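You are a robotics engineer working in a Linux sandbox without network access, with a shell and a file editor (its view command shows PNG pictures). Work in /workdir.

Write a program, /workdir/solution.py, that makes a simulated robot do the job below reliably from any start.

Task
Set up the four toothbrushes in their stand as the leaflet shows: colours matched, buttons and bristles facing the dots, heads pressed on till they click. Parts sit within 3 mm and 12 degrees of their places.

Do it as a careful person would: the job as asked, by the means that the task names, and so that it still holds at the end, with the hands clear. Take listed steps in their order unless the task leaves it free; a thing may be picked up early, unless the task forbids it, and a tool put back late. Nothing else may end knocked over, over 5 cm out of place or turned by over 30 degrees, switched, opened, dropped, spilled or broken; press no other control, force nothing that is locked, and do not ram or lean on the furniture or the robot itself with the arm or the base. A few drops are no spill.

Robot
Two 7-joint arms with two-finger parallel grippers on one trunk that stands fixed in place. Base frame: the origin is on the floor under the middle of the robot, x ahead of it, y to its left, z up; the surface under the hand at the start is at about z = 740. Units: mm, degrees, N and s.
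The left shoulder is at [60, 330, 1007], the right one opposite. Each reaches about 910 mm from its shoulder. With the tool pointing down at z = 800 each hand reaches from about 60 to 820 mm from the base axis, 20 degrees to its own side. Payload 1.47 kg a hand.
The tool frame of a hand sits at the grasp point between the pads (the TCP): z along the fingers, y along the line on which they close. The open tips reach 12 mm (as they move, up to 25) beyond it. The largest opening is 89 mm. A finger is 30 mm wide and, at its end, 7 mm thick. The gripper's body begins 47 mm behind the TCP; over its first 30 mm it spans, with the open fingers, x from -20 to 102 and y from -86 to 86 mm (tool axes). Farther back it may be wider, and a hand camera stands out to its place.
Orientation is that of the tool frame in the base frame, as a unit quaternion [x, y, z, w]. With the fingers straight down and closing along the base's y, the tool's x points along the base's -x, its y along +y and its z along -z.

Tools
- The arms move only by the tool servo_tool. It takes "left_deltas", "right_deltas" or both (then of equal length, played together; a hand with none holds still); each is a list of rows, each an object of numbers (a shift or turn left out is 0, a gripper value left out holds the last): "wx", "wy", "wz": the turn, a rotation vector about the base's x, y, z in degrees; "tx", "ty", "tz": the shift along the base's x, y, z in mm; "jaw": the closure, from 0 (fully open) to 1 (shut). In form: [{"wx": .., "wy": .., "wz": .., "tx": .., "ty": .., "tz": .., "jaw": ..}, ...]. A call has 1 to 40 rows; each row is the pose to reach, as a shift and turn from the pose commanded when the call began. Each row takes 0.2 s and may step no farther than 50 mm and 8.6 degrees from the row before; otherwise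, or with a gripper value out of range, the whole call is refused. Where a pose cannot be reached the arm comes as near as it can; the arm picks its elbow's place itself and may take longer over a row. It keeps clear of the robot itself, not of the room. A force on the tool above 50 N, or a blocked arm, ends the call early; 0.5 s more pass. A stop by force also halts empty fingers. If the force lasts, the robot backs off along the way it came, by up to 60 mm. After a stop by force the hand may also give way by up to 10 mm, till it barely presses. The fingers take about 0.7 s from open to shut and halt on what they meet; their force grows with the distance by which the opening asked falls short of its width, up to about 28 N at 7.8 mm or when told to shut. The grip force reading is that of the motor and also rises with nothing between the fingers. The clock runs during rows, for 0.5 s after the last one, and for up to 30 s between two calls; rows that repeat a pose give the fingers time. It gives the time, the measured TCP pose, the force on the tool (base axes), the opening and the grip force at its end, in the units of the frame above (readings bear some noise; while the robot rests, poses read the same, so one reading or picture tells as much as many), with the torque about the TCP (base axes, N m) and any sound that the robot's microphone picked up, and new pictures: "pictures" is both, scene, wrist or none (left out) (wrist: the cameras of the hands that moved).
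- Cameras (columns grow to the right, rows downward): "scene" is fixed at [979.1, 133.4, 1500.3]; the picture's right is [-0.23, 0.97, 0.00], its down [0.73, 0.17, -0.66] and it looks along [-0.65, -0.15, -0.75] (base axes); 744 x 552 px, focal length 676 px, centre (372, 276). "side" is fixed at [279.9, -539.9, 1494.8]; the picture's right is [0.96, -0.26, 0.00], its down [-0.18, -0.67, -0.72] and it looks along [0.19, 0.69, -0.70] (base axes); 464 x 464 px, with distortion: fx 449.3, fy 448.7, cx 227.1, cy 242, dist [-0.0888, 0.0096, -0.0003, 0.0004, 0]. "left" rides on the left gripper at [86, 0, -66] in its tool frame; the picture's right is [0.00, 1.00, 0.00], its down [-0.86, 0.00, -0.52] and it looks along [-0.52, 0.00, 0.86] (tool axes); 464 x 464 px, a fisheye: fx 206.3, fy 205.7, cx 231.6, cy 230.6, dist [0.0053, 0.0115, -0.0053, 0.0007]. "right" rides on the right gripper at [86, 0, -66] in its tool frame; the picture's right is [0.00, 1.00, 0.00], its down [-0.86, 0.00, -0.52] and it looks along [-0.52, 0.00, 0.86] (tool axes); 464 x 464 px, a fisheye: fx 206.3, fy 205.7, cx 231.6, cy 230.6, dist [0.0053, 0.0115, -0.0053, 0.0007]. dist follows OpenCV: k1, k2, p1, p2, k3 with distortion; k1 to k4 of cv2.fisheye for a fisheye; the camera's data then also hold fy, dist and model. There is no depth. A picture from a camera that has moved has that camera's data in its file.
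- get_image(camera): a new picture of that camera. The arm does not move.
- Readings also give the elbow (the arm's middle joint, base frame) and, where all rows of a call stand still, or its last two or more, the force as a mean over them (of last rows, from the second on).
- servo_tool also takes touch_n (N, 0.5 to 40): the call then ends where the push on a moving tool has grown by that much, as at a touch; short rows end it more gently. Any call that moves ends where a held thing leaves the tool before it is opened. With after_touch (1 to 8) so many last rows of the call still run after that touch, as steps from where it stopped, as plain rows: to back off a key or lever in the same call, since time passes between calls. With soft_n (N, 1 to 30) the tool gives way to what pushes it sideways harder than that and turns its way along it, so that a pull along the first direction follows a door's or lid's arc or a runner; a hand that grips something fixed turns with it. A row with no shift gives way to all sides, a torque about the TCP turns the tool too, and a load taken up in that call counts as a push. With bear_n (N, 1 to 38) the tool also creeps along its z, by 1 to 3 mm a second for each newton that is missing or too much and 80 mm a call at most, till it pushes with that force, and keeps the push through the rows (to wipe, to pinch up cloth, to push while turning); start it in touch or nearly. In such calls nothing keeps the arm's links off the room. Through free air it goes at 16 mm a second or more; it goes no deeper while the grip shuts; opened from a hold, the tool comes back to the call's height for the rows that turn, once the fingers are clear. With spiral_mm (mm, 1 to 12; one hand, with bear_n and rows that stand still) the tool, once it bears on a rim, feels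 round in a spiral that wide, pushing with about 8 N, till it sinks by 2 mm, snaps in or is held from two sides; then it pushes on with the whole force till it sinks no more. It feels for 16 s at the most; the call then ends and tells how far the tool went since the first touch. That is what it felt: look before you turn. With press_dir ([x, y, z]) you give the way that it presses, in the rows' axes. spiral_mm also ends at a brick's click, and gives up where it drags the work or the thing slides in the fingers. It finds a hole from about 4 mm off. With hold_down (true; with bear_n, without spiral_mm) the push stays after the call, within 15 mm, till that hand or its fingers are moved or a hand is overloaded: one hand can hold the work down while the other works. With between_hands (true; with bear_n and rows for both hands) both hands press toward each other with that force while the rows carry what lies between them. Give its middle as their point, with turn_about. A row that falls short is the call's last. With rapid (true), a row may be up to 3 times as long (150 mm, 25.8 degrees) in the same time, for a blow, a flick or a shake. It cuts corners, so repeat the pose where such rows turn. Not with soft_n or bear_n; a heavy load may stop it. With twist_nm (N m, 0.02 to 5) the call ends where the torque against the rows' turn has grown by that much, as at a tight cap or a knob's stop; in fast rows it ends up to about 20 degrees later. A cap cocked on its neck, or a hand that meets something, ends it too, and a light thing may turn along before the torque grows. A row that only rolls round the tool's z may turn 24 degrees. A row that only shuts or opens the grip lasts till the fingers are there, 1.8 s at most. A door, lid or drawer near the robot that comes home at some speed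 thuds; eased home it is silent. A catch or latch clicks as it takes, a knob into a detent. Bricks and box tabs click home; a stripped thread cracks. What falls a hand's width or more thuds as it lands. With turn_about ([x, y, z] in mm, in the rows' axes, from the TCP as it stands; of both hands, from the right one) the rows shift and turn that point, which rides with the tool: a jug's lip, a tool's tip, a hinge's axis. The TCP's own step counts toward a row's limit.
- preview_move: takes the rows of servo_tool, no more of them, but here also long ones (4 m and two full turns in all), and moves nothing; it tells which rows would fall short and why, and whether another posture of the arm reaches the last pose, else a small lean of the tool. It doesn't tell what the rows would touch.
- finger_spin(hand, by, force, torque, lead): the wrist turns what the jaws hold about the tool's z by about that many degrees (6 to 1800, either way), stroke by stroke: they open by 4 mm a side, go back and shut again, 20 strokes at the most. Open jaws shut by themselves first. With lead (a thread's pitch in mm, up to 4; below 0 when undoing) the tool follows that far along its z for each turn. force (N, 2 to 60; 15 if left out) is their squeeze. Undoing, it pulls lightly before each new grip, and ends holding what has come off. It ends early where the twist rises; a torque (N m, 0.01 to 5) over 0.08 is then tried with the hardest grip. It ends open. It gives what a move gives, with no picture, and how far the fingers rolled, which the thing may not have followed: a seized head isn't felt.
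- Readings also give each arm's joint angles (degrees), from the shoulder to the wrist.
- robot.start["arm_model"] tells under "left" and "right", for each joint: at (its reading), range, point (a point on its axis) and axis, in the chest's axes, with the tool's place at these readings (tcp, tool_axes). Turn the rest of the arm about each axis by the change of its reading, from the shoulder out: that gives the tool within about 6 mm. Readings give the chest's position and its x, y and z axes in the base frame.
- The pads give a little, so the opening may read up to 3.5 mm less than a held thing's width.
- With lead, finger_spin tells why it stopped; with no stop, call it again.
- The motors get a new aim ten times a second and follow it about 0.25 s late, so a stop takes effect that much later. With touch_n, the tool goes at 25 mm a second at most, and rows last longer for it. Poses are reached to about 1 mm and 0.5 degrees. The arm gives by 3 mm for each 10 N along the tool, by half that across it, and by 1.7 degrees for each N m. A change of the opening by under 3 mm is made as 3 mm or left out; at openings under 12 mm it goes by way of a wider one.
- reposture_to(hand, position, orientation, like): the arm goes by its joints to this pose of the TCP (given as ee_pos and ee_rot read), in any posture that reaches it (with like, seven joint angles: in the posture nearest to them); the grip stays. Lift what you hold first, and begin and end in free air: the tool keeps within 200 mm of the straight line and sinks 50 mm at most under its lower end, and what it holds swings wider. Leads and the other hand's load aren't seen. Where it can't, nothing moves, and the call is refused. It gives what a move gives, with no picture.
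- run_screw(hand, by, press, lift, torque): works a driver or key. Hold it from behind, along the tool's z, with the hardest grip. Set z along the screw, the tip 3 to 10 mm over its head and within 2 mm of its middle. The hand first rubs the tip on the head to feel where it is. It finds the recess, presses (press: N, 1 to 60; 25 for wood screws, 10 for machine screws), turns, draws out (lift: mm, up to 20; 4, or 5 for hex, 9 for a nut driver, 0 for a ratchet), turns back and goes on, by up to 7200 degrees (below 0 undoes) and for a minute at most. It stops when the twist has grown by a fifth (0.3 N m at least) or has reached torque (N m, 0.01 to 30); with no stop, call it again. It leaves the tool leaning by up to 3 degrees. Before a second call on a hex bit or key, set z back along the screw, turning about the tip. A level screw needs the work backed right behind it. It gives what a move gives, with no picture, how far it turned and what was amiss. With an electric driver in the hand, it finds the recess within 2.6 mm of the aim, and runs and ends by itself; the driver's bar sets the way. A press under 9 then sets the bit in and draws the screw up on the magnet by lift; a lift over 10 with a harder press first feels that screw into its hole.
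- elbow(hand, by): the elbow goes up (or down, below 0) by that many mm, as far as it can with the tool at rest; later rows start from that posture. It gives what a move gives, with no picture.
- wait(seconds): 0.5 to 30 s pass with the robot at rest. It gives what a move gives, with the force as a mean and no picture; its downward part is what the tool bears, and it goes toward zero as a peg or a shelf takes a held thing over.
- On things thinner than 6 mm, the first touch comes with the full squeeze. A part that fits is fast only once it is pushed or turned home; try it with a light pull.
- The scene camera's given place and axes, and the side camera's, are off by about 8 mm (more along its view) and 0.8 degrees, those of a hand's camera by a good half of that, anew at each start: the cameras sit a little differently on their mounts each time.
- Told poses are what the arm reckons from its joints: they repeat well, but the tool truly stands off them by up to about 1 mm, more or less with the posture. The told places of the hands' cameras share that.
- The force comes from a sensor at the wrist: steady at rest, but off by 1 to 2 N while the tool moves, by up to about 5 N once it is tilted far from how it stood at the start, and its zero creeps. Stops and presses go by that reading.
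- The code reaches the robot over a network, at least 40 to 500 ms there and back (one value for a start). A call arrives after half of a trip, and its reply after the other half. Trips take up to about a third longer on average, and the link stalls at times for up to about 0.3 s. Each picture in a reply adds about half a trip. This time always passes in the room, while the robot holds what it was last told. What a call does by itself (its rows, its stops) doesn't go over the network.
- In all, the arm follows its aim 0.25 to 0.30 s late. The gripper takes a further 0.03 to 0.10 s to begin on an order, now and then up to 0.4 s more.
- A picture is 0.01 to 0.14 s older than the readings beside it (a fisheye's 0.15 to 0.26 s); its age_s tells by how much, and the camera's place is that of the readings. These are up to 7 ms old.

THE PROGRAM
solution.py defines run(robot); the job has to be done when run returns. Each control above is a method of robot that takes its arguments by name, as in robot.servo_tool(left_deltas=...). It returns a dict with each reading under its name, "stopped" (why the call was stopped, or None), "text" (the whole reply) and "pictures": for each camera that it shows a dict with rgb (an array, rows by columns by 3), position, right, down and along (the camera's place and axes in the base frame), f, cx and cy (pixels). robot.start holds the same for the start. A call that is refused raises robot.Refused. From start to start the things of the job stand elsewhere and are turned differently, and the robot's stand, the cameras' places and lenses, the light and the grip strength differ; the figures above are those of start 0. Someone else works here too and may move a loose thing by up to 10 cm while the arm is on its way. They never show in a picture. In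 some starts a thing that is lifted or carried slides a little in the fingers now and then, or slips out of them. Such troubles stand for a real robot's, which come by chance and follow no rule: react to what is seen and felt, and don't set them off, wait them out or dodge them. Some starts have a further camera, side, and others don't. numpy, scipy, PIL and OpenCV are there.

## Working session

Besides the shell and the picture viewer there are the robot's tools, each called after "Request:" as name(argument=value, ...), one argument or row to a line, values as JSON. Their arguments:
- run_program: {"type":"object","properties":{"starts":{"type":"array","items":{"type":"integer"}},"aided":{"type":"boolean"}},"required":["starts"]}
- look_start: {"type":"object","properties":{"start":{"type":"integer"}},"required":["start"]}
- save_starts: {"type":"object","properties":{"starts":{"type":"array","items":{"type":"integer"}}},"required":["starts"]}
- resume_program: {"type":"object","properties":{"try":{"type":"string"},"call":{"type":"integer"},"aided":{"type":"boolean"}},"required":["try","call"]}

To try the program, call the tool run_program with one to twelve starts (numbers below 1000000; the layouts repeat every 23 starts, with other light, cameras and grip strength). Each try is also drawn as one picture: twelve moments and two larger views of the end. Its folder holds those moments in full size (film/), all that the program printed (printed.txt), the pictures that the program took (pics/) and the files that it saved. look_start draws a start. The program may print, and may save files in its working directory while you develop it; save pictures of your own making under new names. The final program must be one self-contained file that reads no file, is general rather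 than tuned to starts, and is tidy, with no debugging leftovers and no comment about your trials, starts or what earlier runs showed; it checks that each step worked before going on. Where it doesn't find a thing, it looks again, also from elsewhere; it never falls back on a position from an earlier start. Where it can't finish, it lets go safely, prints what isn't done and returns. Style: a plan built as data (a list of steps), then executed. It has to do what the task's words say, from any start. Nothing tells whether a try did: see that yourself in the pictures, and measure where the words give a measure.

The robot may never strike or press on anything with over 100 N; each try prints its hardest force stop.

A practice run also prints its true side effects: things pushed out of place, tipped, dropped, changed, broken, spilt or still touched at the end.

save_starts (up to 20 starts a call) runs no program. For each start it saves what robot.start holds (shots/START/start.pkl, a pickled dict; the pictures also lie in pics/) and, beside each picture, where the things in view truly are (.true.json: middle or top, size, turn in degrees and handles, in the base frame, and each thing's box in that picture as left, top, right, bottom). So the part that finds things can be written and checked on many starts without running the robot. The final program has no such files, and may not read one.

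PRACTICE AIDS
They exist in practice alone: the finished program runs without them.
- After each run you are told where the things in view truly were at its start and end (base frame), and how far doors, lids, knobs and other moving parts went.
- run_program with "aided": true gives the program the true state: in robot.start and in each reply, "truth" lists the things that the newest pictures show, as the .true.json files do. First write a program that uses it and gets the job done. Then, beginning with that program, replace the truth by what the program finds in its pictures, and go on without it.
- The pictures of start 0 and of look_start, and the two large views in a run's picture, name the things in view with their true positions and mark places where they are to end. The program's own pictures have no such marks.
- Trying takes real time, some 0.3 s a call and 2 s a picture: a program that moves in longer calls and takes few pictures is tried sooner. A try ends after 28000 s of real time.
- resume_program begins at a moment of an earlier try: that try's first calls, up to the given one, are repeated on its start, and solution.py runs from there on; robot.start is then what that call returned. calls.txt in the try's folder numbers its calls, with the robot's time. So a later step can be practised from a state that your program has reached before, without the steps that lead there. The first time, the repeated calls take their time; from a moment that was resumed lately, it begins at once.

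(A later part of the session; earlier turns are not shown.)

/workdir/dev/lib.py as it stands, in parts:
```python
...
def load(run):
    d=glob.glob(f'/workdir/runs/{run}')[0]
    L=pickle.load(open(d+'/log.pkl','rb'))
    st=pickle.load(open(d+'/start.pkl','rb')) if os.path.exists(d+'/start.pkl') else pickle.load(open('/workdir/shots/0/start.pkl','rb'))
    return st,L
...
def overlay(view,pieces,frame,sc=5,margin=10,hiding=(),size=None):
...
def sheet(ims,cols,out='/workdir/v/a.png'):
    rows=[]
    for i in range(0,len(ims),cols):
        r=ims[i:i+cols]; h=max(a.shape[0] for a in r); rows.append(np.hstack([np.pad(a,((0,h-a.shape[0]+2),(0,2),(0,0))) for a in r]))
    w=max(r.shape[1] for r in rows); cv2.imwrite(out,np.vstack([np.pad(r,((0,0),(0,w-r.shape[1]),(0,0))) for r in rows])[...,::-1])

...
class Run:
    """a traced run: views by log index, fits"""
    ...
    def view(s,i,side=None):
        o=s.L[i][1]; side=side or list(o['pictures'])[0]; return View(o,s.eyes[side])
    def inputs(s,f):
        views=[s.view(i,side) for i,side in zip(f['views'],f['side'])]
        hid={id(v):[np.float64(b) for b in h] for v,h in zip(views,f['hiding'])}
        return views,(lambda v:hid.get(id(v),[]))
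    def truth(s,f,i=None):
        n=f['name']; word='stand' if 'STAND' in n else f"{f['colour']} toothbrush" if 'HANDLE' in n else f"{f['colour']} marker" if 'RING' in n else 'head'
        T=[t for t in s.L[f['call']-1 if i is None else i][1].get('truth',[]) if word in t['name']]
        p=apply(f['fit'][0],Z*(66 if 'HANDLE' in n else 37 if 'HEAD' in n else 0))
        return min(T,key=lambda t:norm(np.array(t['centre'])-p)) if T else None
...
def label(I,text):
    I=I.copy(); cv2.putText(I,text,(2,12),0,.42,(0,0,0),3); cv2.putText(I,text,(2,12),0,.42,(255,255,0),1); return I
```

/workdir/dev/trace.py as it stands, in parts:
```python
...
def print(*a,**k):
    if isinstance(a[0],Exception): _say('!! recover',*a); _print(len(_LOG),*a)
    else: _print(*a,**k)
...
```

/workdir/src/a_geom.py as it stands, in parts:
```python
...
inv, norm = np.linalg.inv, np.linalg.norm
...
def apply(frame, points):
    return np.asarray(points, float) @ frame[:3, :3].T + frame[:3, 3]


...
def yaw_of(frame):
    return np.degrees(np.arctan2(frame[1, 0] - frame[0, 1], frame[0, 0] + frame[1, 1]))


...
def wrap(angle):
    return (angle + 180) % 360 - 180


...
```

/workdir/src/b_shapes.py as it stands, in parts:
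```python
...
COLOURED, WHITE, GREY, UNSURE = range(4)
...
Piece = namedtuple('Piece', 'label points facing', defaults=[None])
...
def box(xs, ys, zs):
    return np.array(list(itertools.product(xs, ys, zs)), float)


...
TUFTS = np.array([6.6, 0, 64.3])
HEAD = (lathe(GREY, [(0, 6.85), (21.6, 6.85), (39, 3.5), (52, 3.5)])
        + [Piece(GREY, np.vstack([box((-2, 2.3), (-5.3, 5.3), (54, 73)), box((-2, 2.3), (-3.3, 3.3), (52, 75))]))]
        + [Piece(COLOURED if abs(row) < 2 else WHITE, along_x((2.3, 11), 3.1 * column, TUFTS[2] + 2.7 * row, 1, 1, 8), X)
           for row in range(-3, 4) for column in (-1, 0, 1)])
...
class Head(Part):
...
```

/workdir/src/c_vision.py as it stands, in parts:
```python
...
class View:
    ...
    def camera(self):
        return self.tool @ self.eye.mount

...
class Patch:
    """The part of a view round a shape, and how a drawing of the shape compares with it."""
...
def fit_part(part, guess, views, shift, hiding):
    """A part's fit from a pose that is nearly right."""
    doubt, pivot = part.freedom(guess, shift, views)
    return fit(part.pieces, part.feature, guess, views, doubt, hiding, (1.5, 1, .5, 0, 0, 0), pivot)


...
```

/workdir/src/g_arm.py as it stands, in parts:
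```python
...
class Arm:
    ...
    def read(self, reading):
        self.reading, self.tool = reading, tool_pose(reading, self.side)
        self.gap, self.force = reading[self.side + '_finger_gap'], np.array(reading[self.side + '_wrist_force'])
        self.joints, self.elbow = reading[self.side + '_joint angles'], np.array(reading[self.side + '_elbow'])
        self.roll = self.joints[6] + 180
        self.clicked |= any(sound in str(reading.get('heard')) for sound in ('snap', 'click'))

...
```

Request:
run_program(
  starts=[58,59,60,61,62,63,64,65],
  aided=true,
)

```text
start 58: the program ran to its end; ended at 1367 s after 412 calls; force stops 0; side effects: none; picture: runs/022_start58/film.png
truly, at the start (base frame, mm): toothbrush stand middle [545.0, 56.0, 770.0], turned -92.0 degrees; blue toothbrush handle middle [434.0, 184.0, 818.0], turned -67.0 degrees; blue marker ring middle [568.0, -165.0, 764.0], turned -92.0 degrees; pink toothbrush handle middle [592.0, 264.0, 818.0], turned -122.0 degrees; pink marker ring middle [503.0, -163.0, 764.0], turned -92.0 degrees; green toothbrush handle middle [525.0, 211.0, 818.0], turned -92.0 degrees; green marker ring middle [570.0, -105.0, 764.0], turned -92.0 degrees; yellow toothbrush handle middle [462.0, 268.0, 818.0], turned -42.0 degrees; yellow marker ring middle [505.0, -103.0, 764.0], turned -92.0 degrees; new brush head middle [418.0, 70.0, 789.0], turned -92.0 degrees; new brush head middle [416.0, 4.0, 789.0], turned -57.0 degrees; new brush head middle [414.0, -59.0, 789.0], turned -117.0 degrees; new brush head middle [412.0, -126.0, 789.0], turned -77.0 degrees; grey work board middle [500.0, 47.0, 753.0], turned -92.0 degrees; boat funnel middle [495.0, 635.0, 762.0], turned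 -90.0 degrees; toothbrush leaflet middle [795.0, -3.0, 873.0], turned -80.0 degrees
truly, at the end (base frame, mm): toothbrush stand middle [545.0, 56.0, 770.0], turned -92.0 degrees; blue toothbrush handle middle [554.0, 133.0, 828.0], turned -93.0 degrees; blue marker ring middle [554.0, 133.0, 870.0], turned -28.0 degrees; pink toothbrush handle middle [552.0, 81.0, 828.0], turned -83.0 degrees; pink marker ring middle [639.0, -353.0, 749.0], turned -9.0 degrees; green toothbrush handle middle [550.0, 29.0, 828.0], turned -94.0 degrees; green marker ring middle [550.0, 29.0, 870.0], turned 65.0 degrees; yellow toothbrush handle middle [548.0, -22.0, 828.0], turned -97.0 degrees; yellow marker ring middle [549.0, -22.0, 870.0], turned 116.0 degrees; new brush head middle [418.0, 70.0, 789.0], turned -92.0 degrees; new brush head middle [546.0, -22.0, 911.0], turned -91.0 degrees; new brush head middle [548.0, 29.0, 911.0], turned -92.0 degrees; new brush head middle [552.0, 133.0, 911.0], turned -93.0 degrees; boat funnel middle [495.0, 635.0, 762.0], turned -90.0 degrees
43 the pink handle was DROPPED
44 search pink handle
94 the pink ring was DROPPED
95 search pink ring
107 the pink ring has not been caught
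108 search pink ring
120 the pink ring has not been caught
121 search pink ring
133 the pink ring has not been caught
134 search pink ring
144 the pink ring has not been caught
145 search pink ring
154 the pink ring has not been caught
155 the right arm did not get through
156 search pink ring
165 the pink ring has not been caught
188 the yellow ring was DROPPED
189 search yellow ring
305 search pink ring
316 the pink ring has not been caught
317 the right arm did not get through
318 search pink ring
328 the pink ring has not been caught
329 search pink ring
340 the pink ring has not been caught
341 search pink ring
351 the pink ring has not been caught
352 search pink ring
363 the pink ring has not been caught
364 search pink ring
374 the pink ring has not been caught
375 search pink ring
387 the pink ring has not been caught
388 search pink ring
400 the pink ring has not been caught
401 search pink ring
410 the pink ring has not been caught
not done: put ring pink
not done: put head pink
not done: face head pink
not done: click head pink
taps Ha1 Ha2 Ha1 Ri1 Ri1 Ri1 He1 He1 He2
yaws b-1 p9 g-2 y-5 n1 n0 n-1

start 59: the program ran to its end; ended at 1850 s after 565 calls; force stops 0; side effects: none; picture: runs/022_start59/film.png
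truly, at the start (base frame, mm): toothbrush stand middle [555.0, -83.0, 770.0], turned 140.0 degrees; blue toothbrush handle middle [424.0, 55.0, 818.0], turned -63.0 degrees; blue marker ring middle [582.0, -284.0, 764.0], turned -88.0 degrees; pink toothbrush handle middle [575.0, 146.0, 818.0], turned -118.0 degrees; pink marker ring middle [517.0, -287.0, 764.0], turned -88.0 degrees; green toothbrush handle middle [512.0, 88.0, 818.0], turned -88.0 degrees; green marker ring middle [580.0, -224.0, 764.0], turned -88.0 degrees; yellow toothbrush handle middle [445.0, 141.0, 818.0], turned -38.0 degrees; yellow marker ring middle [515.0, -227.0, 764.0], turned -88.0 degrees; new brush head middle [416.0, -61.0, 789.0], turned -88.0 degrees; new brush head middle [419.0, -127.0, 789.0], turned -53.0 degrees; new brush head middle [421.0, -190.0, 789.0], turned -113.0 degrees; new brush head middle [424.0, -256.0, 789.0], turned -73.0 degrees; grey work board middle [499.0, -77.0, 753.0], turned -88.0 degrees; toothbrush leaflet middle [777.0, -200.0, 873.0], turned -92.0 degrees
truly, at the end (base frame, mm): toothbrush stand middle [556.0, -83.0, 770.0], turned 139.0 degrees; blue toothbrush handle middle [611.0, -138.0, 828.0], turned 133.0 degrees; blue marker ring middle [611.0, -138.0, 870.0], turned -101.0 degrees; pink toothbrush handle middle [571.0, -104.0, 828.0], turned 139.0 degrees; pink marker ring middle [571.0, -104.0, 870.0], turned -142.0 degrees; green toothbrush handle middle [532.0, -70.0, 828.0], turned 138.0 degrees; green marker ring middle [533.0, -70.0, 870.0], turned -119.0 degrees; yellow toothbrush handle middle [493.0, -36.0, 828.0], turned 141.0 degrees; yellow marker ring middle [493.0, -36.0, 870.0], turned -61.0 degrees; new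 brush head middle [534.0, -69.0, 911.0], turned 138.0 degrees; new brush head middle [494.0, -35.0, 911.0], turned 133.0 degrees; new brush head middle [612.0, -137.0, 912.0], turned 140.0 degrees; new brush head middle [573.0, -103.0, 912.0], turned 132.0 degrees
68 the yellow handle was DROPPED
69 search yellow handle
153 the yellow ring was DROPPED
154 search yellow ring
219 the teal head was DROPPED
220 search teal head
311 search teal head
347 doubt_slot 3
347 find_stand
349 search teal head
367 no grasp brings the teal head to its place
367 search teal head
384 search teal head
402 the teal head is not to be seen
402 search teal head
421 the teal head is not to be seen
421 search teal head
443 the teal head is not to be seen
443 search teal head
518 doubt_slot 3
518 find_stand
520 search teal head
taps Ha1 Ha1 Ha1 Ha1 Ri1 Ri1 Ri1 Ri1 He1 He1 He1 He3 He10 He1
yaws b-6 p0 g-1 y2 n-1 n-6 n1 n-7

start 60: the program ran to its end; ended at 2774 s after 728 calls; force stops 0; side effects: none; picture: runs/022_start60/film.png
truly, at the start (base frame, mm): toothbrush stand middle [565.0, 10.0, 770.0], turned -90.0 degrees; blue toothbrush handle middle [451.0, 136.0, 818.0], turned -65.0 degrees; blue marker ring middle [593.0, -210.0, 764.0], turned -90.0 degrees; pink toothbrush handle middle [607.0, 219.0, 818.0], turned -120.0 degrees; pink marker ring middle [528.0, -210.0, 764.0], turned -90.0 degrees; green toothbrush handle middle [541.0, 165.0, 818.0], turned -90.0 degrees; green marker ring middle [594.0, -150.0, 764.0], turned -90.0 degrees; yellow toothbrush handle middle [477.0, 221.0, 818.0], turned -40.0 degrees; yellow marker ring middle [529.0, -150.0, 764.0], turned -90.0 degrees; new brush head middle [438.0, 21.0, 789.0], turned -90.0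 degrees; new brush head middle [438.0, -45.0, 789.0], turned -55.0 degrees; new brush head middle [437.0, -108.0, 789.0], turned -115.0 degrees; new brush head middle [437.0, -175.0, 789.0], turned -75.0 degrees; grey work board middle [520.0, 0.0, 753.0], turned -90.0 degrees; toothbrush leaflet middle [816.0, -20.0, 873.0], turned -92.0 degrees
truly, at the end (base frame, mm): toothbrush stand middle [565.0, 10.0, 770.0], turned -91.0 degrees; blue toothbrush handle middle [572.0, 88.0, 828.0], turned -91.0 degrees; blue marker ring middle [572.0, 88.0, 870.0], turned 58.0 degrees; pink toothbrush handle middle [571.0, 36.0, 828.0], turned -90.0 degrees; pink marker ring middle [572.0, 35.0, 870.0], turned -6.0 degrees; green toothbrush handle middle [571.0, -16.0, 828.0], turned -92.0 degrees; green marker ring middle [584.0, -88.0, 792.0], turned -63.0 degrees; yellow toothbrush handle middle [570.0, -68.0, 828.0], turned -90.0 degrees; yellow marker ring middle [570.0, -68.0, 870.0], turned 67.0 degrees; new brush head middle [568.0, -68.0, 911.0], turned -93.0 degrees; new brush head middle [570.0, 88.0, 911.0], turned -91.0 degrees; new brush head middle [569.0, 36.0, 911.0], turned -90.0 degrees; new brush head middle [436.0, -175.0, 789.0], turned -76.0 degrees; boat funnel middle [545.0, 585.0, 762.0], turned -90.0 degrees
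25 the blue handle was DROPPED
26 search blue handle
42 search blue handle
60 search blue handle
104 the pink handle was DROPPED
105 search pink handle
123 search pink handle
173 the yellow handle was DROPPED
174 search yellow handle
191 search yellow handle
241 the pink ring was DROPPED
242 search pink ring
257 search pink ring
272 search pink ring
289 search pink ring
309 search pink ring
328 search pink ring
343 the pink ring has not been caught
344 the right arm did not get through
351 the green ring was DROPPED
352 search green ring
357 no grasp brings the green ring to its place
357 search green ring
362 no grasp brings the green ring to its place
362 search green ring
367 no grasp brings the green ring to its place
367 search green ring
372 no grasp brings the green ring to its place
372 search green ring
378 no grasp brings the green ring to its place
378 search green ring
383 no grasp brings the green ring to its place
390 the yellow ring was DROPPED
391 search yellow ring
488 search pink ring
507 search pink ring
524 the pink ring has not been caught
525 the right arm did not get through
526 search pink ring
540 the pink ring has not been caught
541 the right arm did not get through
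542 search pink ring
556 the pink ring has not been caught
557 the right arm did not get through
558 search pink ring
571 the pink ring has not been caught
572 search green ring
583 the green ring has not been caught
584 the right arm did not get through
585 search green ring
591 no grasp brings the green ring to its place
591 search green ring
597 no grasp brings the green ring to its place
597 search green ring
602 no grasp brings the green ring to its place
602 search green ring
607 no grasp brings the green ring to its place
607 search pink ring
620 the pink ring has not been caught
621 search pink ring
639 search pink ring
673 search green ring
679 no grasp brings the green ring to its place
679 search green ring
685 no grasp brings the green ring to its place
685 search green ring
690 no grasp brings the green ring to its place
690 search green ring
695 no grasp brings the green ring to its place
not done: put ring green
not done: put head green
not done: face head green
not done: click head green
taps Ha1 Ha1 Ha1 Ha1 Ri1 Ri1 He1 He1 Ri1 He1
yaws b0 p1 g-1 y1 n-2 n0 n1

start 61: the program ran to its end; ended at 3102 s after 888 calls; force stops 0; side effects: brush head3 on the floor; picture: runs/022_start61/film.png
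truly, at the start (base frame, mm): toothbrush stand middle [614.0, -65.0, 770.0], turned 91.0 degrees; blue toothbrush handle middle [515.0, 86.0, 818.0], turned -66.0 degrees; blue marker ring middle [652.0, -263.0, 764.0], turned -91.0 degrees; pink toothbrush handle middle [672.0, 167.0, 818.0], turned -121.0 degrees; pink marker ring middle [587.0, -261.0, 764.0], turned -91.0 degrees; green toothbrush handle middle [606.0, 113.0, 818.0], turned -91.0 degrees; green marker ring middle [654.0, -203.0, 764.0], turned -91.0 degrees; yellow toothbrush handle middle [542.0, 170.0, 818.0], turned -41.0 degrees; yellow marker ring middle [589.0, -201.0, 764.0], turned -91.0 degrees; new brush head middle [500.0, -29.0, 789.0], turned -91.0 degrees; new brush head middle [499.0, -95.0, 789.0], turned -56.0 degrees; new brush head middle [498.0, -158.0, 789.0], turned -116.0 degrees; new brush head middle [496.0, -225.0, 789.0], turned -76.0 degrees; grey work board middle [582.0, -51.0, 753.0], turned -91.0 degrees
truly, at the end (base frame, mm): toothbrush stand middle [614.0, -65.0, 770.0], turned 91.0 degrees; blue toothbrush handle middle [610.0, -142.0, 828.0], turned 98.0 degrees; blue marker ring middle [610.0, -142.0, 870.0], turned -100.0 degrees; pink toothbrush handle middle [608.0, -91.0, 828.0], turned 92.0 degrees; pink marker ring middle [609.0, -91.0, 870.0], turned -92.0 degrees; green toothbrush handle middle [608.0, -39.0, 828.0], turned 90.0 degrees; green marker ring middle [608.0, -39.0, 870.0], turned -86.0 degrees; yellow toothbrush handle middle [606.0, 13.0, 828.0], turned 86.0 degrees; yellow marker ring middle [606.0, 13.0, 870.0], turned -114.0 degrees; new brush head middle [612.0, -142.0, 911.0], turned 93.0 degrees; new brush head middle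 [611.0, -91.0, 911.0], turned 91.0 degrees; new brush head middle [709.0, -107.0, 6.0], turned 62.0 degrees; new brush head middle [597.0, 147.0, 760.0], turned -30.0 degrees
24 the blue handle was DROPPED
25 search blue handle
43 search blue handle
110 the yellow handle was DROPPED
111 search yellow handle
193 the teal head was DROPPED
194 put_aside
201 the teal head is not where it was
201 search teal head
229 the teal head was DROPPED
230 search teal head
316 the teal head has not been caught
318 search teal head
334 search teal head
355 search teal head
373 search teal head
391 search teal head
410 search teal head
428 search teal head
447 search teal head
465 search teal head
482 search teal head
501 search teal head
520 search teal head
538 search teal head
557 search teal head
576 search teal head
594 search teal head
612 search teal head
630 search teal head
648 search teal head
667 search teal head
686 search teal head
704 search teal head
722 search teal head
740 search teal head
759 search teal head
777 search teal head
795 search teal head
813 search teal head
831 search teal head
850 search teal head
869 search teal head
not done: put head green
not done: face head green
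not done: click head green
not done: put head yellow
not done: face head yellow
not done: click head yellow
taps Ha1 Ha1 Ha1 Ha1 Ri1 Ri1 Ri1 Ri1 He1 He1
yaws b7 p1 g-1 y-5 n2 n0

start 62: the program ran to its end; ended at 1913 s after 573 calls; force stops 0; side effects: none; picture: runs/022_start62/film.png
truly, at the start (base frame, mm): toothbrush stand middle [523.0, -23.0, 770.0], turned 85.0 degrees; blue toothbrush handle middle [450.0, 114.0, 818.0], turned -63.0 degrees; blue marker ring middle [607.0, -226.0, 764.0], turned -88.0 degrees; pink toothbrush handle middle [602.0, 204.0, 818.0], turned -118.0 degrees; pink marker ring middle [542.0, -228.0, 764.0], turned -88.0 degrees; green toothbrush handle middle [539.0, 147.0, 818.0], turned -88.0 degrees; green marker ring middle [605.0, -166.0, 764.0], turned -88.0 degrees; yellow toothbrush handle middle [472.0, 199.0, 818.0], turned -38.0 degrees; yellow marker ring middle [540.0, -168.0, 764.0], turned -88.0 degrees; new brush head middle [442.0, -2.0, 789.0], turned -88.0 degrees; new brush head middle [445.0, -68.0, 789.0], turned -53.0 degrees; new brush head middle [447.0, -131.0, 789.0], turned -113.0 degrees; new brush head middle [449.0, -197.0, 789.0], turned -73.0 degrees; grey work board middle [525.0, -19.0, 753.0], turned -88.0 degrees
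truly, at the end (base frame, mm): toothbrush stand middle [523.0, -23.0, 770.0], turned 85.0 degrees; blue toothbrush handle middle [510.0, -100.0, 828.0], turned 85.0 degrees; blue marker ring middle [511.0, -100.0, 870.0], turned -94.0 degrees; pink toothbrush handle middle [515.0, -49.0, 828.0], turned 84.0 degrees; pink marker ring middle [516.0, -48.0, 870.0], turned 96.0 degrees; green toothbrush handle middle [519.0, 3.0, 828.0], turned 85.0 degrees; green marker ring middle [519.0, 4.0, 870.0], turned -99.0 degrees; yellow toothbrush handle middle [524.0, 55.0, 828.0], turned 84.0 degrees; yellow marker ring middle [524.0, 55.0, 870.0], turned -121.0 degrees; new brush head middle [521.0, 3.0, 911.0], turned 83.0 degrees; new brush head middle [523.0, 184.0, 760.0], turned -31.0 degrees; new brush head middle [517.0, -49.0, 912.0], turned 86.0 degrees; new brush head middle [526.0, 55.0, 912.0], turned 86.0 degrees; boat funnel middle [545.0, 535.0, 762.0], turned -90.0 degrees; funnel crown middle [465.0, 611.0, 746.0], turned -90.0 degrees; boat funnel middle [545.0, 590.0, 762.0], turned -90.0 degrees
42 the green handle was DROPPED
43 search green handle
58 search green handle
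175 the blue ring was DROPPED
176 search blue ring
273 the teal head was DROPPED
274 search teal head
321 search teal head
338 search teal head
354 search teal head
370 search teal head
386 search teal head
404 search teal head
421 search teal head
438 search teal head
454 search teal head
471 search teal head
488 search teal head
505 search teal head
521 search teal head
538 search teal head
556 search teal head
not done: put head blue
not done: face head blue
not done: click head blue
taps Ha1 Ha1 Ha1 Ha1 Ri1 Ri2 Ri1 Ri1 He1 He1 He1
yaws b0 p-1 g0 y-1 n-2 n1 n1

start 63: the program ran to its end; ended at 1888 s after 523 calls; force stops 0; side effects: none; picture: runs/022_start63/film.png
truly, at the start (base frame, mm): toothbrush stand middle [593.0, 30.0, 770.0], turned -88.0 degrees; blue toothbrush handle middle [473.0, 150.0, 818.0], turned -63.0 degrees; blue marker ring middle [631.0, -189.0, 764.0], turned -88.0 degrees; pink toothbrush handle middle [625.0, 241.0, 818.0], turned -118.0 degrees; pink marker ring middle [566.0, -191.0, 764.0], turned -88.0 degrees; green toothbrush handle middle [562.0, 184.0, 818.0], turned -88.0 degrees; green marker ring middle [629.0, -129.0, 764.0], turned -88.0 degrees; yellow toothbrush handle middle [495.0, 236.0, 818.0], turned -38.0 degrees; yellow marker ring middle [564.0, -131.0, 764.0], turned -88.0 degrees; new brush head middle [465.0, 35.0, 789.0], turned -88.0 degrees; new brush head middle [468.0, -31.0, 789.0], turned -53.0 degrees; new brush head middle [471.0, -94.0, 789.0], turned -113.0 degrees; new brush head middle [473.0, -160.0, 789.0], turned -73.0 degrees; grey work board middle [548.0, 18.0, 753.0], turned -88.0 degrees
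truly, at the end (base frame, mm): toothbrush stand middle [593.0, 30.0, 770.0], turned -88.0 degrees; blue toothbrush handle middle [596.0, 108.0, 828.0], turned -87.0 degrees; blue marker ring middle [596.0, 108.0, 870.0], turned 22.0 degrees; pink toothbrush handle middle [598.0, 56.0, 828.0], turned -89.0 degrees; pink marker ring middle [598.0, 56.0, 870.0], turned 60.0 degrees; green toothbrush handle middle [600.0, 4.0, 828.0], turned -90.0 degrees; green marker ring middle [600.0, 4.0, 870.0], turned -48.0 degrees; yellow toothbrush handle middle [602.0, -47.0, 828.0], turned -85.0 degrees; yellow marker ring middle [602.0, -47.0, 870.0], turned 30.0 degrees; new brush head middle [600.0, -48.0, 911.0], turned -86.0 degrees; new brush head middle [598.0, 4.0, 911.0], turned -87.0 degrees; new brush head middle [596.0, 56.0, 911.0], turned -87.0 degrees; new brush head middle [573.0, 217.0, 760.0], turned -30.0 degrees; boat funnel middle [545.0, 635.0, 762.0], turned -90.0 degrees; boat funnel middle [545.0, 690.0, 762.0], turned -90.0 degrees; funnel crown middle [465.0, 711.0, 746.0], turned -90.0 degrees
36 the green handle was DROPPED
37 search green handle
77 the blue handle was DROPPED
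78 search blue handle
280 the teal head was DROPPED
281 put_aside
288 the teal head is not where it was
288 search teal head
304 search teal head
321 search teal head
337 search teal head
355 search teal head
371 search teal head
388 search teal head
404 search teal head
421 search teal head
437 search teal head
454 search teal head
471 search teal head
487 search teal head
504 search teal head
not done: put head blue
not done: face head blue
not done: click head blue
taps Ha1 Ha1 Ha1 Ha1 Ri1 Ri1 Ri1 Ri1 He1 He1 He1
yaws b1 p-1 g-2 y3 n2 n1 n1

start 64: the program ran to its end; ended at 748 s after 305 calls; force stops 0; side effects: none; picture: runs/022_start64/film.png
truly, at the start (base frame, mm): toothbrush stand middle [553.0, 53.0, 770.0], turned 146.0 degrees; blue toothbrush handle middle [443.0, 239.0, 818.0], turned -68.0 degrees; blue marker ring middle [569.0, -113.0, 764.0], turned -93.0 degrees; pink toothbrush handle middle [603.0, 316.0, 818.0], turned -123.0 degrees; pink marker ring middle [504.0, -110.0, 764.0], turned -93.0 degrees; green toothbrush handle middle [535.0, 264.0, 818.0], turned -93.0 degrees; green marker ring middle [573.0, -53.0, 764.0], turned -93.0 degrees; yellow toothbrush handle middle [473.0, 323.0, 818.0], turned -43.0 degrees; yellow marker ring middle [508.0, -50.0, 764.0], turned -93.0 degrees; new brush head middle [425.0, 125.0, 789.0], turned -93.0 degrees; new brush head middle [422.0, 59.0, 789.0], turned -58.0 degrees; new brush head middle [418.0, -4.0, 789.0], turned -118.0 degrees; new brush head middle [414.0, -70.0, 789.0], turned -78.0 degrees; grey work board middle [506.0, 101.0, 753.0], turned -93.0 degrees; toothbrush leaflet middle [800.0, -48.0, 873.0], turned -89.0 degrees
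truly, at the end (base frame, mm): toothbrush stand middle [554.0, 53.0, 770.0], turned 146.0 degrees; blue toothbrush handle middle [616.0, 5.0, 828.0], turned 146.0 degrees; blue marker ring middle [616.0, 5.0, 870.0], turned -108.0 degrees; pink toothbrush handle middle [572.0, 33.0, 828.0], turned 147.0 degrees; pink marker ring middle [572.0, 33.0, 870.0], turned -55.0 degrees; green toothbrush handle middle [529.0, 62.0, 828.0], turned 144.0 degrees; green marker ring middle [529.0, 62.0, 870.0], turned -112.0 degrees; yellow toothbrush handle middle [485.0, 91.0, 828.0], turned 146.0 degrees; yellow marker ring middle [485.0, 91.0, 870.0], turned -72.0 degrees; new brush head middle [485.0, 93.0, 912.0], turned 145.0 degrees; new brush head middle [530.0, 64.0, 911.0], turned 146.0 degrees; new brush head middle [573.0, 35.0, 911.0], turned 147.0 degrees; new brush head middle [617.0, 7.0, 911.0], turned 146.0 degrees; boat funnel middle [495.0, 635.0, 762.0], turned -90.0 degrees; boat funnel middle [495.0, 690.0, 762.0], turned -90.0 degrees; funnel crown middle [415.0, 711.0, 746.0], turned -90.0 degrees
106 the green ring was DROPPED
107 search green ring
117 the green ring is not between the fingers
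119 search green ring
145 the yellow ring was DROPPED
146 search yellow ring
taps Ha1 Ha1 Ha1 Ha1 Ri1 Ri1 Ri1 Ri1 He1 He1 He1 He1
yaws b0 p1 g-2 y0 n-1 n0 n1 n0

start 65: the program ran to its end; ended at 1397 s after 473 calls; force stops 0; side effects: none; picture: runs/022_start65/film.png
truly, at the start (base frame, mm): toothbrush stand middle [685.0, -122.0, 770.0], turned -89.0 degrees; blue toothbrush handle middle [569.0, 2.0, 818.0], turned -64.0 degrees; blue marker ring middle [717.0, -342.0, 764.0], turned -89.0 degrees; pink toothbrush handle middle [723.0, 89.0, 818.0], turned -119.0 degrees; pink marker ring middle [652.0, -342.0, 764.0], turned -89.0 degrees; green toothbrush handle middle [658.0, 33.0, 818.0], turned -89.0 degrees; green marker ring middle [717.0, -282.0, 764.0], turned -89.0 degrees; yellow toothbrush handle middle [593.0, 87.0, 818.0], turned -39.0 degrees; yellow marker ring middle [652.0, -282.0, 764.0], turned -89.0 degrees; new brush head middle [558.0, -113.0, 789.0], turned -89.0 degrees; new brush head middle [559.0, -179.0, 789.0], turned -54.0 degrees; new brush head middle [559.0, -242.0, 789.0], turned -114.0 degrees; new brush head middle [560.0, -309.0, 789.0], turned -74.0 degrees; funnel crown middle [565.0, 611.0, 746.0], turned -90.0 degrees; funnel crown middle [565.0, 673.0, 746.0], turned -90.0 degrees; boat funnel middle [645.0, 590.0, 762.0], turned -90.0 degrees
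truly, at the end (base frame, mm): toothbrush stand middle [685.0, -122.0, 770.0], turned -89.0 degrees; blue toothbrush handle middle [690.0, -44.0, 828.0], turned -91.0 degrees; blue marker ring middle [690.0, -44.0, 870.0], turned 14.0 degrees; pink toothbrush handle middle [691.0, -96.0, 828.0], turned -91.0 degrees; pink marker ring middle [691.0, -96.0, 870.0], turned 25.0 degrees; green toothbrush handle middle [691.0, -148.0, 828.0], turned -91.0 degrees; green marker ring middle [717.0, -282.0, 764.0], turned -89.0 degrees; yellow toothbrush handle middle [692.0, -200.0, 828.0], turned -88.0 degrees; yellow marker ring middle [691.0, -200.0, 870.0], turned 37.0 degrees; new brush head middle [689.0, -200.0, 911.0], turned -87.0 degrees; new brush head middle [689.0, -96.0, 919.0], turned -92.0 degrees; new brush head middle [688.0, -44.0, 911.0], turned -85.0 degrees; new brush head middle [560.0, -309.0, 789.0], turned -74.0 degrees; funnel crown middle [565.0, 611.0, 746.0], turned -90.0 degrees; boat funnel middle [645.0, 535.0, 762.0], turned -90.0 degrees; boat funnel middle [645.0, 590.0, 762.0], turned -90.0 degrees
94 search green ring
102 no grasp brings the green ring to its place
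102 search green ring
108 no grasp brings the green ring to its place
108 search green ring
115 no grasp brings the green ring to its place
115 search green ring
120 no grasp brings the green ring to its place
120 search green ring
126 no grasp brings the green ring to its place
126 search green ring
131 no grasp brings the green ring to its place
131 search green ring
136 no grasp brings the green ring to its place
324 search green ring
330 no grasp brings the green ring to its place
330 search green ring
336 no grasp brings the green ring to its place
336 search green ring
341 no grasp brings the green ring to its place
341 search green ring
346 no grasp brings the green ring to its place
346 search green ring
352 no grasp brings the green ring to its place
407 search green ring
412 no grasp brings the green ring to its place
412 search green ring
417 no grasp brings the green ring to its place
417 search green ring
422 no grasp brings the green ring to its place
422 search green ring
428 no grasp brings the green ring to its place
not done: put ring green
not done: put head green
not done: face head green
not done: click head green
not done: face head pink
not done: click head pink
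taps Ha1 Ha1 Ha2 Ha1 Ri1 Ri1 Ri1 He1 He1 He1
yaws b-2 p-2 g-2 y1 n2 n-3 n4
```

```bash
cd /workdir; grep -n "identify RING\|stray" runs/022_start65/out.txt | head -14 | cut -c1-170; grep -n "== face\|== take\|!!" runs/022_start65/out.txt | sed -n '22,80p' | cut -c1-60 | grep -v "search\|no grasp" | tr '\n' ';'
```

```text
22:      identify RING [408.7 347.0 759.9] yaw30 lean0.0 d[0.3 3.2 0.3][0.0 0.0 0.0] m0.09 s0.15
23:      identify RING [408.3 347.1 760.0] yaw30 lean0.0 d[-0.2 0.3 0.1][0.0 0.0 0.0] m0.10 s0.15
24:      identify RING [716.4 -339.4 759.0] yaw60 lean0.0 d[-3.5 -4.7 -0.5][0.0 0.0 -0.0] m0.53 s0.89
25:      identify RING [716.3 -339.3 758.4] yaw60 lean0.0 d[0.1 0.1 -0.6][0.0 0.0 -0.0] m0.51 s0.89
26:      identify RING [650.5 -337.5 759.7] yaw156 lean0.0 d[-1.1 1.1 0.1][0.0 0.0 -0.0] m0.70 s0.84
27:      identify RING [650.2 -336.4 759.3] yaw156 lean0.0 d[0.8 -0.9 -0.3][0.0 0.0 -0.0] m0.59 s0.85
28:      identify RING [716.6 -281.3 759.1] yaw72 lean0.0 d[-1.7 0.9 -0.5][0.0 0.0 -0.0] m0.40 s0.85
29:      identify RING [716.4 -280.8 758.3] yaw72 lean0.0 d[0.4 0.4 -0.7][0.0 0.0 -0.0] m0.41 s0.87
30:      identify RING [650.9 -279.4 759.8] yaw54 lean0.0 d[-0.6 -1.6 0.2][0.0 0.0 0.0] m0.79 s0.90
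31:      identify RING [650.9 -278.5 759.4] yaw54 lean0.0 d[0.7 0.6 -0.3][0.0 0.0 0.0] m0.73 s0.90
213:   stray green ring 3 none
217:   stray green ring 3 [669 -150 781] lean 44 true yellow marker  [692 -200] yaw-53 tilt0 z[866 874]
220:   stray green ring 5 [667 -149 785] lean 89 true yellow marker  [692 -200] yaw-53 tilt0 z[866 874]
228:   stray green ring 3 [666 -146 790] lean 67 true yellow marker  [692 -200] yaw-53 tilt0 z[866 874]
275:== take green ring slot 2;285:== take green ring slot 2;287:== take pink ring slot 1;312:== take blue ring slot 0;335:== take teal head slot 3;365:== face 3;385:== take teal head slot 1;417:== face 1;436:== face 1;455:== face 1;473:== face 1;492:== face 1;511:== face 1;530:== face 1;548:== take teal head slot 0;577:== face 0;608:== take green ring slot 2;619:== take green ring slot 2;629:== take green ring slot 2;639:== take green ring slot 2;650:== take green ring slot 2;652:== face 1;671:== face 1;690:== face 1;709:== face 1;728:== face 1;755:== take green ring slot 2;765:== take green ring slot 2;775:== take green ring slot 2;787:== take green ring slot 2;789:== face 1;809:== face 1;828:== face 1;846:== face 1;
```

```bash
cd /workdir && sed -n 385,437p runs/022_start65/out.txt | cut -c1-175 | grep -v travel; cat dev/pic.py
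```

```text
== take teal head slot 1
      measure HEAD [560.5 -178.3 750.7] yaw-146 lean0.0 d[0.9 0.1 -0.6][0.0 0.0 1.1] m0.84 s0.74 true new brush head [559 -179] yaw-144 tilt0 z[752 827]
      front True
   grasp right cost 7 tilt 8 at [0 0 9] final
      measure HEAD [560.0 -178.6 750.4] yaw-146 lean0.0 d[-0.2 -0.1 -0.3][0.0 0.0 -0.0] m0.52 s0.82 true new brush head [559 -179] yaw-144 tilt0 z[752 827]
200 r t624 close_on/take [557.9 -182.2 855.8 7.3 -3.4 -115.6] F[0.1 -0.1 -0.2] g34.8/0   
201 r t628 close_on/take [557.9 -181.8 784.0 7.4 -3.5 -115.6] F[0.0 -0.1 -0.2] g34.8/0   
      measure HEAD [559.9 -179.0 750.2] yaw-146 lean0.0 d[0.2 0.3 -0.2][0.0 0.0 -0.0] m0.31 s0.76 true new brush head [559 -179] yaw-144 tilt0 z[752 827]
202 r t629 close_on [557.9 -181.7 784.1 7.4 -3.5 -115.6] F[0.0 0.0 0.0] g34.8/0   
203 r t630 close_on/take [558.6 -182.3 784.3 7.4 -3.5 -115.6] F[-0.1 -0.1 -0.1] g13.7/28   
204 r t632 take [558.3 -182.2 813.7 7.3 -3.4 -115.6] F[-0.1 -0.2 -0.3] g13.7/28   held [559.8 -179.0 779.6]
      measure_grip HEAD [691.0 -95.1 924.7] yaw180 lean1.2 d[-0.1 0.2 -0.1][0.2 -1.2 -0.7] m0.73 s0.76 true new brush head [690 -95] yaw-178 tilt0 z[927 1002]
      measure_handle RINGED_HANDLE [691.0 -95.1 760.8] yaw-180 lean0.0 d[0.2 -0.2 -0.2][0.0 0.0 -0.0] m0.90 s0.83 true pink toothbrus [691 -96] yaw-179 tilt0 z[762 894]
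206 r t637 line_up/give [687.0 -97.0 936.6 3.4 -6.2 -148.6] F[0.1 -0.2 -0.3] g13.7/28   held [689.6 -95.4 902.4]
      measure_grip HEAD [689.5 -95.3 902.4] yaw-179 lean0.0 d[-0.1 0.2 -0.1][0.2 -1.1 -0.6] m0.65 s0.71 true new brush head [689 -95] yaw-178 tilt1 z[904 980]
      measure_handle RINGED_HANDLE [690.9 -95.2 760.6] yaw-180 lean0.0 d[0.1 0.0 -0.2][0.0 0.0 -0.0] m0.90 s0.84 true pink toothbrus [691 -96] yaw-179 tilt0 z[762 894]
   seat [690.9 -95.2 872.6] cost 3.2 tilt 8 spin 210
207 r t638 home_in/feel_in [689.3 -97.2 931.1 3.4 -6.2 -148.6] F[0.1 0.0 -0.2] g13.7/28   held [691.9 -95.5 896.9]
208 r t639 home_in/feel_in [688.4 -96.5 929.4 3.4 -6.2 -148.6] F[0.0 0.1 -0.1] g13.7/28   held [691.0 -94.8 895.2]
209 r t641 home_in/feel_in [688.5 -96.6 920.3 3.4 -6.2 -148.6] F[0.1 0.0 0.1] g13.7/28 (right hand): the force on the tool changed by as much as   held [691.1 -94.9 886.1]
210 r t642 press/feel_in [689.3 -97.1 920.1 3.6 -6.5 -148.6] F[-0.2 -0.2 4.1] g13.7/28   held [692.0 -95.3 885.9]
211 r t643 press/feel_in [688.6 -96.0 919.3 3.7 -6.7 -148.6] F[-0.2 -0.6 7.0] g13.7/28   held [691.5 -94.2 885.1]
212 r t645 press/feel_in [689.0 -96.7 918.6 3.7 -6.8 -148.6] F[-0.5 -0.4 10.1] g13.7/28   held [691.9 -94.8 884.5]
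213 r t646 press/feel_in [688.1 -96.5 912.6 3.7 -6.8 -148.6] F[-0.4 -0.6 8.6] g13.7/28   held [691.0 -94.6 878.5]
214 r t647 press/feel_in [688.0 -96.6 912.7 3.4 -6.2 -148.6] F[-0.1 -0.1 0.8] g13.7/28   held [690.6 -94.9 878.5]
215 r t648 let_go/give [688.0 -96.5 912.7 3.4 -6.2 -148.6] F[0.1 -0.3 -0.2] g29.6/0   
216 r t650 let_go/give [688.0 -97.0 993.1 3.4 -6.2 -148.6] F[0.0 -0.1 -0.2] g29.6/0   
== face 1
      measure HEAD [690.5 -95.6 878.7] yaw-178 lean0.7 d[0.0 0.7 0.2][0.5 -0.5 1.7] m0.80 s0.77 true new brush head [689 -96] yaw-178 tilt0 z[880 956]
      front True
      measure HEAD [690.8 -95.1 878.6] yaw171 lean1.5 d[-0.3 -0.5 -0.0][-2.0 0.2 -11.1] m0.76 s0.66 true new brush head [689 -96] yaw-178 tilt0 z[880 956]
      measure HEAD [691.2 -94.9 878.2] yaw170 lean1.8 d[-0.4 -0.2 -0.4][-0.3 0.1 -1.3] m0.74 s0.66 true new brush head [689 -96] yaw-178 tilt0 z[880 956]
   grasp right cost 5 tilt 16 at [-0 0 9] final
      measure HEAD [691.0 -94.9 877.9] yaw178 lean1.1 d[0.2 0.1 -0.3][0.8 -0.3 7.5] m0.91 s0.78 true new brush head [689 -96] yaw-178 tilt0 z[880 956]
220 r t664 close_on/face [684.3 -94.0 983.8 -3.6 -14.9 -17.7] F[0.3 0.1 -0.1] g34.4/0   
221 r t668 close_on/face [684.4 -94.0 911.2 -3.6 -14.9 -17.7] F[0.3 0.2 -0.1] g34.4/0   
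      measure HEAD [689.5 -95.4 879.6] yaw-179 lean0.7 d[1.6 0.6 1.7][1.4 -0.2 3.5] m0.87 s0.83 true new brush head [689 -96] yaw-178 tilt0 z[880 956]
222 r t669 close_on [683.7 -93.5 911.4 -3.6 -14.9 -17.7] F[0.3 0.2 -0.2] g34.4/0   
223 r t670 close_on/face [683.6 -93.5 911.4 -3.6 -14.9 -17.7] F[0.2 0.1 0.0] g13.7/28   
224 r t672 face [683.7 -95.9 911.6 2.5 -14.7 5.8] F[0.5 0.0 -0.1] g13.7/28   held [689.6 -95.0 879.8]
225 r t674 face [684.1 -94.6 911.8 -0.9 -15.3 -6.8] F[0.2 0.1 -0.2] g13.7/28   held [690.2 -95.1 880.0]
226 r t675 let_go/face [684.1 -94.6 911.8 -0.9 -15.3 -6.8] F[0.1 0.0 -0.1] g29.6/0   
227 r t677 let_go/face [683.6 -95.2 992.1 -0.9 -15.3 -6.8] F[0.4 0.1 -0.2] g29.6/0   
== face 1
# pic.py run cols scale call...  : montage of raw pictures by call number
exec(open('/workdir/dev/lib.py').read())
R=Run(sys.argv[1]); cols=int(sys.argv[2]); sc=float(sys.argv[3]); ims=[]
for c in map(int,sys.argv[4:]):
    o=R.L[c-1][1]
    for s,p in o['pictures'].items(): ims.append(label(cv2.resize(p['rgb'],None,fx=sc,fy=sc,interpolation=cv2.INTER_CUBIC if sc>1 else cv2.INTER_AREA),f'{c}{s[0]}'))
sheet(ims,cols)
```

```bash
cd /workdir && cat > /tmp/v1.py <<'EOF'
exec(open('/workdir/dev/lib.py').read())
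R=Run('022_start65'); ims=[]
for f in R.fits:
    if f['call'] in (217,218,219,220,230,231) and f['name']=='HEAD':
        v,h=R.inputs(f); F=f['fit'][0]; t=R.truth(f); s=apply(inv(F),v[0].camera[:3,3])-TUFTS
        print(f['call'],s,yaw_of(F),t['yaw']-90,F[:3,3],v[0].eye.side)
        ims.append(label(overlay(v[0],HEAD,F,hiding=h(v[0]),size=330),str(f['call'])))
sheet(ims[:8],4)
EOF
python3 /tmp/v1.py; grep -A4 "== face 1" runs/022_start65/out.txt | grep measure | awk '{print $6}' | tr '\n' ' '
```

```text
217 [110.94 -17.83 104.36] -177.50842998705622 -178.0 [690.54 -95.61 878.68] right
218 [55.16  9.82 56.68] 171.39611354001377 -178.0 [690.82 -95.05 878.63] right
218 [55.02 10.78 57.27] 170.05672685971143 -178.0 [691.2  -94.86 878.23] right
219 [ 97.65 -41.75  84.2 ] 177.54762787658942 -178.0 [691.03 -94.92 877.88] right
230 [100.2  -27.46  85.  ] -166.92757997910624 -167.0 [691.57 -95.45 878.95] right
yaw-178 yaw-169 yaw180 yaw-172 yaw-179 yaw-168 yaw-180 yaw-172 yaw164 yaw-168 yaw-179 yaw-174 yaw177 yaw-172 yaw-179 yaw-171 
```

View /workdir/v/a.png

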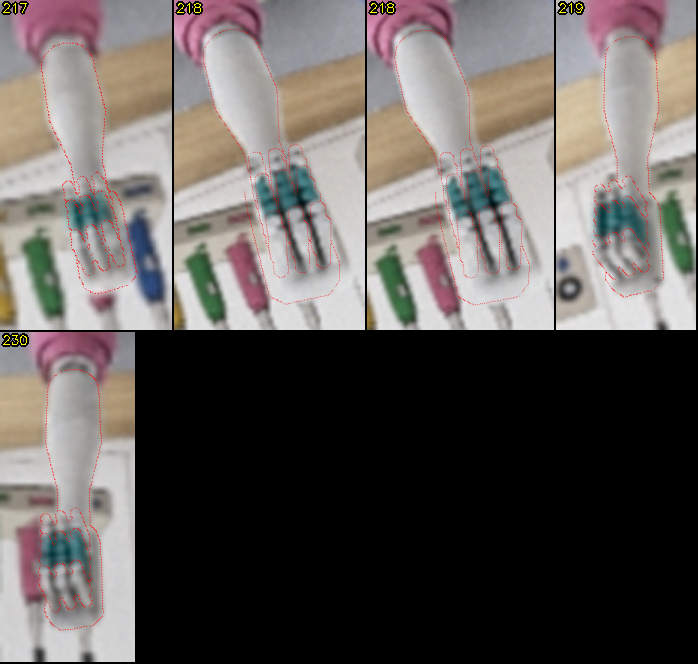

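```bash
cd /workdir && cat dev/hy.py | head -20; cat > dev/cu.py <<'EOF'
# close-up head yaw bench: collect
exec(open('/workdir/dev/lib.py').read())
D=[]
for d in sorted(glob.glob('runs/02[0-9]_start*')):
    if not os.path.exists(d+'/fits.pkl'): continue
    R=Run(os.path.basename(d)); F=[f for f in R.fits if f['name']=='HEAD' and f['who']=='measure' and len(f['views'])==1 and f['guess'][2,3]>860]
    for a,b,c in zip(F,F[1:],F[2:]):
        if b['call']==c['call'] and b['call']==a['call']+1:
            v,h=R.inputs(b); v0,h0=R.inputs(a); t=R.truth(b)
            if t and norm(np.array(t['centre'][:2])-b['guess'][:2,3])<6:
                for x in v+v0: x.picture={k:w for k,w in x.picture.items()}
                D.append(dict(run=R.name,call=b['call'],guess=a['guess'],far=v0[0],hfar=h0(v0[0]),near=v[0],hnear=h(v[0]),true=wrap(t['yaw']-90),t=t,first=yaw_of(a['fit'][0]),last=yaw_of(c['fit'][0])))
pickle.dump(D,open('dev/cu.pkl','wb'))
e1=np.array([wrap(d['first']-d['true']) for d in D]); e2=np.array([wrap(d['last']-d['true']) for d in D])
print(len(D),'first',e1.mean(),e1.std(),np.percentile(abs(e1),(50,90,99)),'close',e2.mean(),e2.std(),np.percentile(abs(e2),(50,90,99)))
print([(d['run'][-2:],d['call'],round(a),round(b)) for d,a,b in zip(D,e1,e2) if max(abs(a),abs(b))>4.5])
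EOF
python3 dev/cu.py
```

```text
# per head: true yaw (rel. stand) and measurement error through the stages
exec(open('/workdir/dev/lib.py').read())
for run in sys.argv[1:]:
    R=Run(run); sy=[t for t in R.L[-5][1].get('truth',[])+R.st['truth'] if 'stand' in t['name']][0]['yaw']; out=''; last=None
    for f in R.fits:
        if f['name']!='HEAD' or f['who']=='identify': continue
        t=R.truth(f)
        if not t: continue
        w=R.L[f['call']-1][0]; up=f['fit'][0][2,3]>860
        tag=('A' if up else 'F') if 'look_from' in w else 'g' if f['who']=='measure_grip' else 'c' if 'click' in w else 't' if up else 'h'
        if tag=='F' and last!='F': out+='\n  %d'%f['call']
        e=wrap(yaw_of(f['fit'][0])-t['yaw']+90)
        v=R.view(f['views'][-1],f['side'][-1]); s=unit(apply(inv(f['fit'][0]),v.camera[:3,3])-TUFTS)
        out+=' %s%+.0f'%(tag,e)+('(%.0f)'%wrap(t['yaw']-sy) if up else '')+('[%.0f,%.0f m%.2f]'%(np.degrees(np.arctan2(s[1],s[0])),np.degrees(np.arcsin(s[2])),f['fit'][2]) if tag=='A' else ''); last=tag
    print(R.name,out)
63 first -0.7366655931333079 2.8722191893823825 [ 1.55  3.74 11.43] close -1.0132216177946292 3.613848427791291 [ 1.24  6.67 12.67]
[('53', 270, -6, -3), ('58', 259, 5, -1), ('58', 294, -9, -2), ('65', 218, 0, -12), ('65', 240, 0, -8), ('65', 261, 0, -11), ('65', 283, 1, -8), ('65', 365, -15, -14), ('65', 387, 2, -6), ('65', 431, -1, -7), ('65', 453, 1, -10)]
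```

```bash
cd /workdir && cat > dev/cu2.py <<'EOF'
exec(open('/workdir/dev/lib.py').read())
D=pickle.load(open('dev/cu.pkl','rb'))
H0=list(HEAD); tufts=H0[4:]
def variant(k):
    if k==0: return H0
    face=Piece(GREY,box((2.3,2.35),(-3.3,3.3),(56,72.5)),X)
    if k==1: return [Piece(WHITE,p.points,p.facing) for p in H0[:4]]+[face]+tufts
    if k==2: return H0[:4]+[Piece(GREY if p.label==WHITE else p.label,p.points,p.facing) for p in tufts][:0]+[Piece(WHITE,face.points,X)]+[Piece(GREY if p.label==WHITE else p.label,p.points,p.facing) for p in tufts]
_btf=Patch.back_to_front
def btf(self,pieces,frame):
    o=_btf(self,pieces,frame)
    if len(pieces)==26:
        o=[i for i in o if i!=4]; j=o.index(3); front=apply(inv(frame),self.view.camera[:3,3])[0]>2.3; o.insert(j+front,4)
    return o
Patch.back_to_front=btf
for k in map(int,sys.argv[1:]):
    p=Head('teal'); p.pieces=variant(k); p.slot=0; E=[]
    for d in D:
        a=fit_part(p,d['guess'],[d['far']],2,lambda v:d['hfar']); b=a
        for _ in range(2): b=fit_part(p,b.pose,[d['near']],2,lambda v:d['hnear'])
        c=a
        for _ in range(2): c=fit_part(p,c.pose,[d['far'],d['near']],2,lambda v:d['hnear'] if v is d['near'] else d['hfar'])
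        E.append([wrap(yaw_of(x.pose)-d['true']) for x in (a,b,c)])
    E=np.array(E); print(k,'mean',E.mean(0),'p50/90/100',*np.percentile(abs(E),(50,90,100),axis=0).T,'65:',E[[d['run'][-2:]=='65' for d in D]].round().astype(int).T.tolist())
EOF
(OMP_NUM_THREADS=1 python3 dev/cu2.py 0 2 & OMP_NUM_THREADS=1 python3 dev/cu2.py 1; wait)
```

```text
1 mean [-0.38 -0.94 -0.71] p50/90/100 [1.38 2.74 4.23] [ 1.1   6.73 12.02] [ 0.85  4.12 16.  ] 65: [[-2, 1, -3, 1, -2, -1, 0, 1, -3, -2, -4, -3, 1, 2, -1, 0, 1, -2], [-1, -12, 0, -7, 0, -11, 0, -7, 2, 1, -12, 2, -6, 2, -7, 1, -9, 2], [-1, -2, 0, -7, 0, -9, 1, -4, 1, 1, -16, 1, -5, 3, -7, 1, -9, 2]]
0 mean [-0.74 -1.01 -0.96] p50/90/100 [ 1.55  3.74 14.69] [ 1.24  6.67 13.86] [ 1.02  6.08 15.79] 65: [[-1, 0, -2, 0, -1, 0, 0, 1, -2, -1, -15, -3, 2, -1, -1, 0, 1, -2], [-2, -12, 0, -8, 0, -11, 1, -8, 0, 1, -14, 1, -6, 3, -7, 1, -10, 2], [0, -11, 0, -8, 0, -11, 1, -6, 0, 1, -16, 1, -5, 3, -6, 1, -10, 2]]
2 mean [-0.38 -0.94 -0.71] p50/90/100 [1.38 2.74 4.23] [ 1.1   6.72 12.02] [ 0.85  4.14 16.  ] 65: [[-2, 1, -3, 1, -2, -1, 0, 1, -3, -2, -4, -3, 1, 2, -1, 0, 1, -2], [-1, -12, 0, -7, 0, -11, 0, -7, 2, 1, -12, 2, -6, 2, -7, 1, -9, 2], [-1, -2, 0, -7, 0, -9, 1, -4, 1, 1, -16, 1, -5, 3, -7, 1, -9, 2]]
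```

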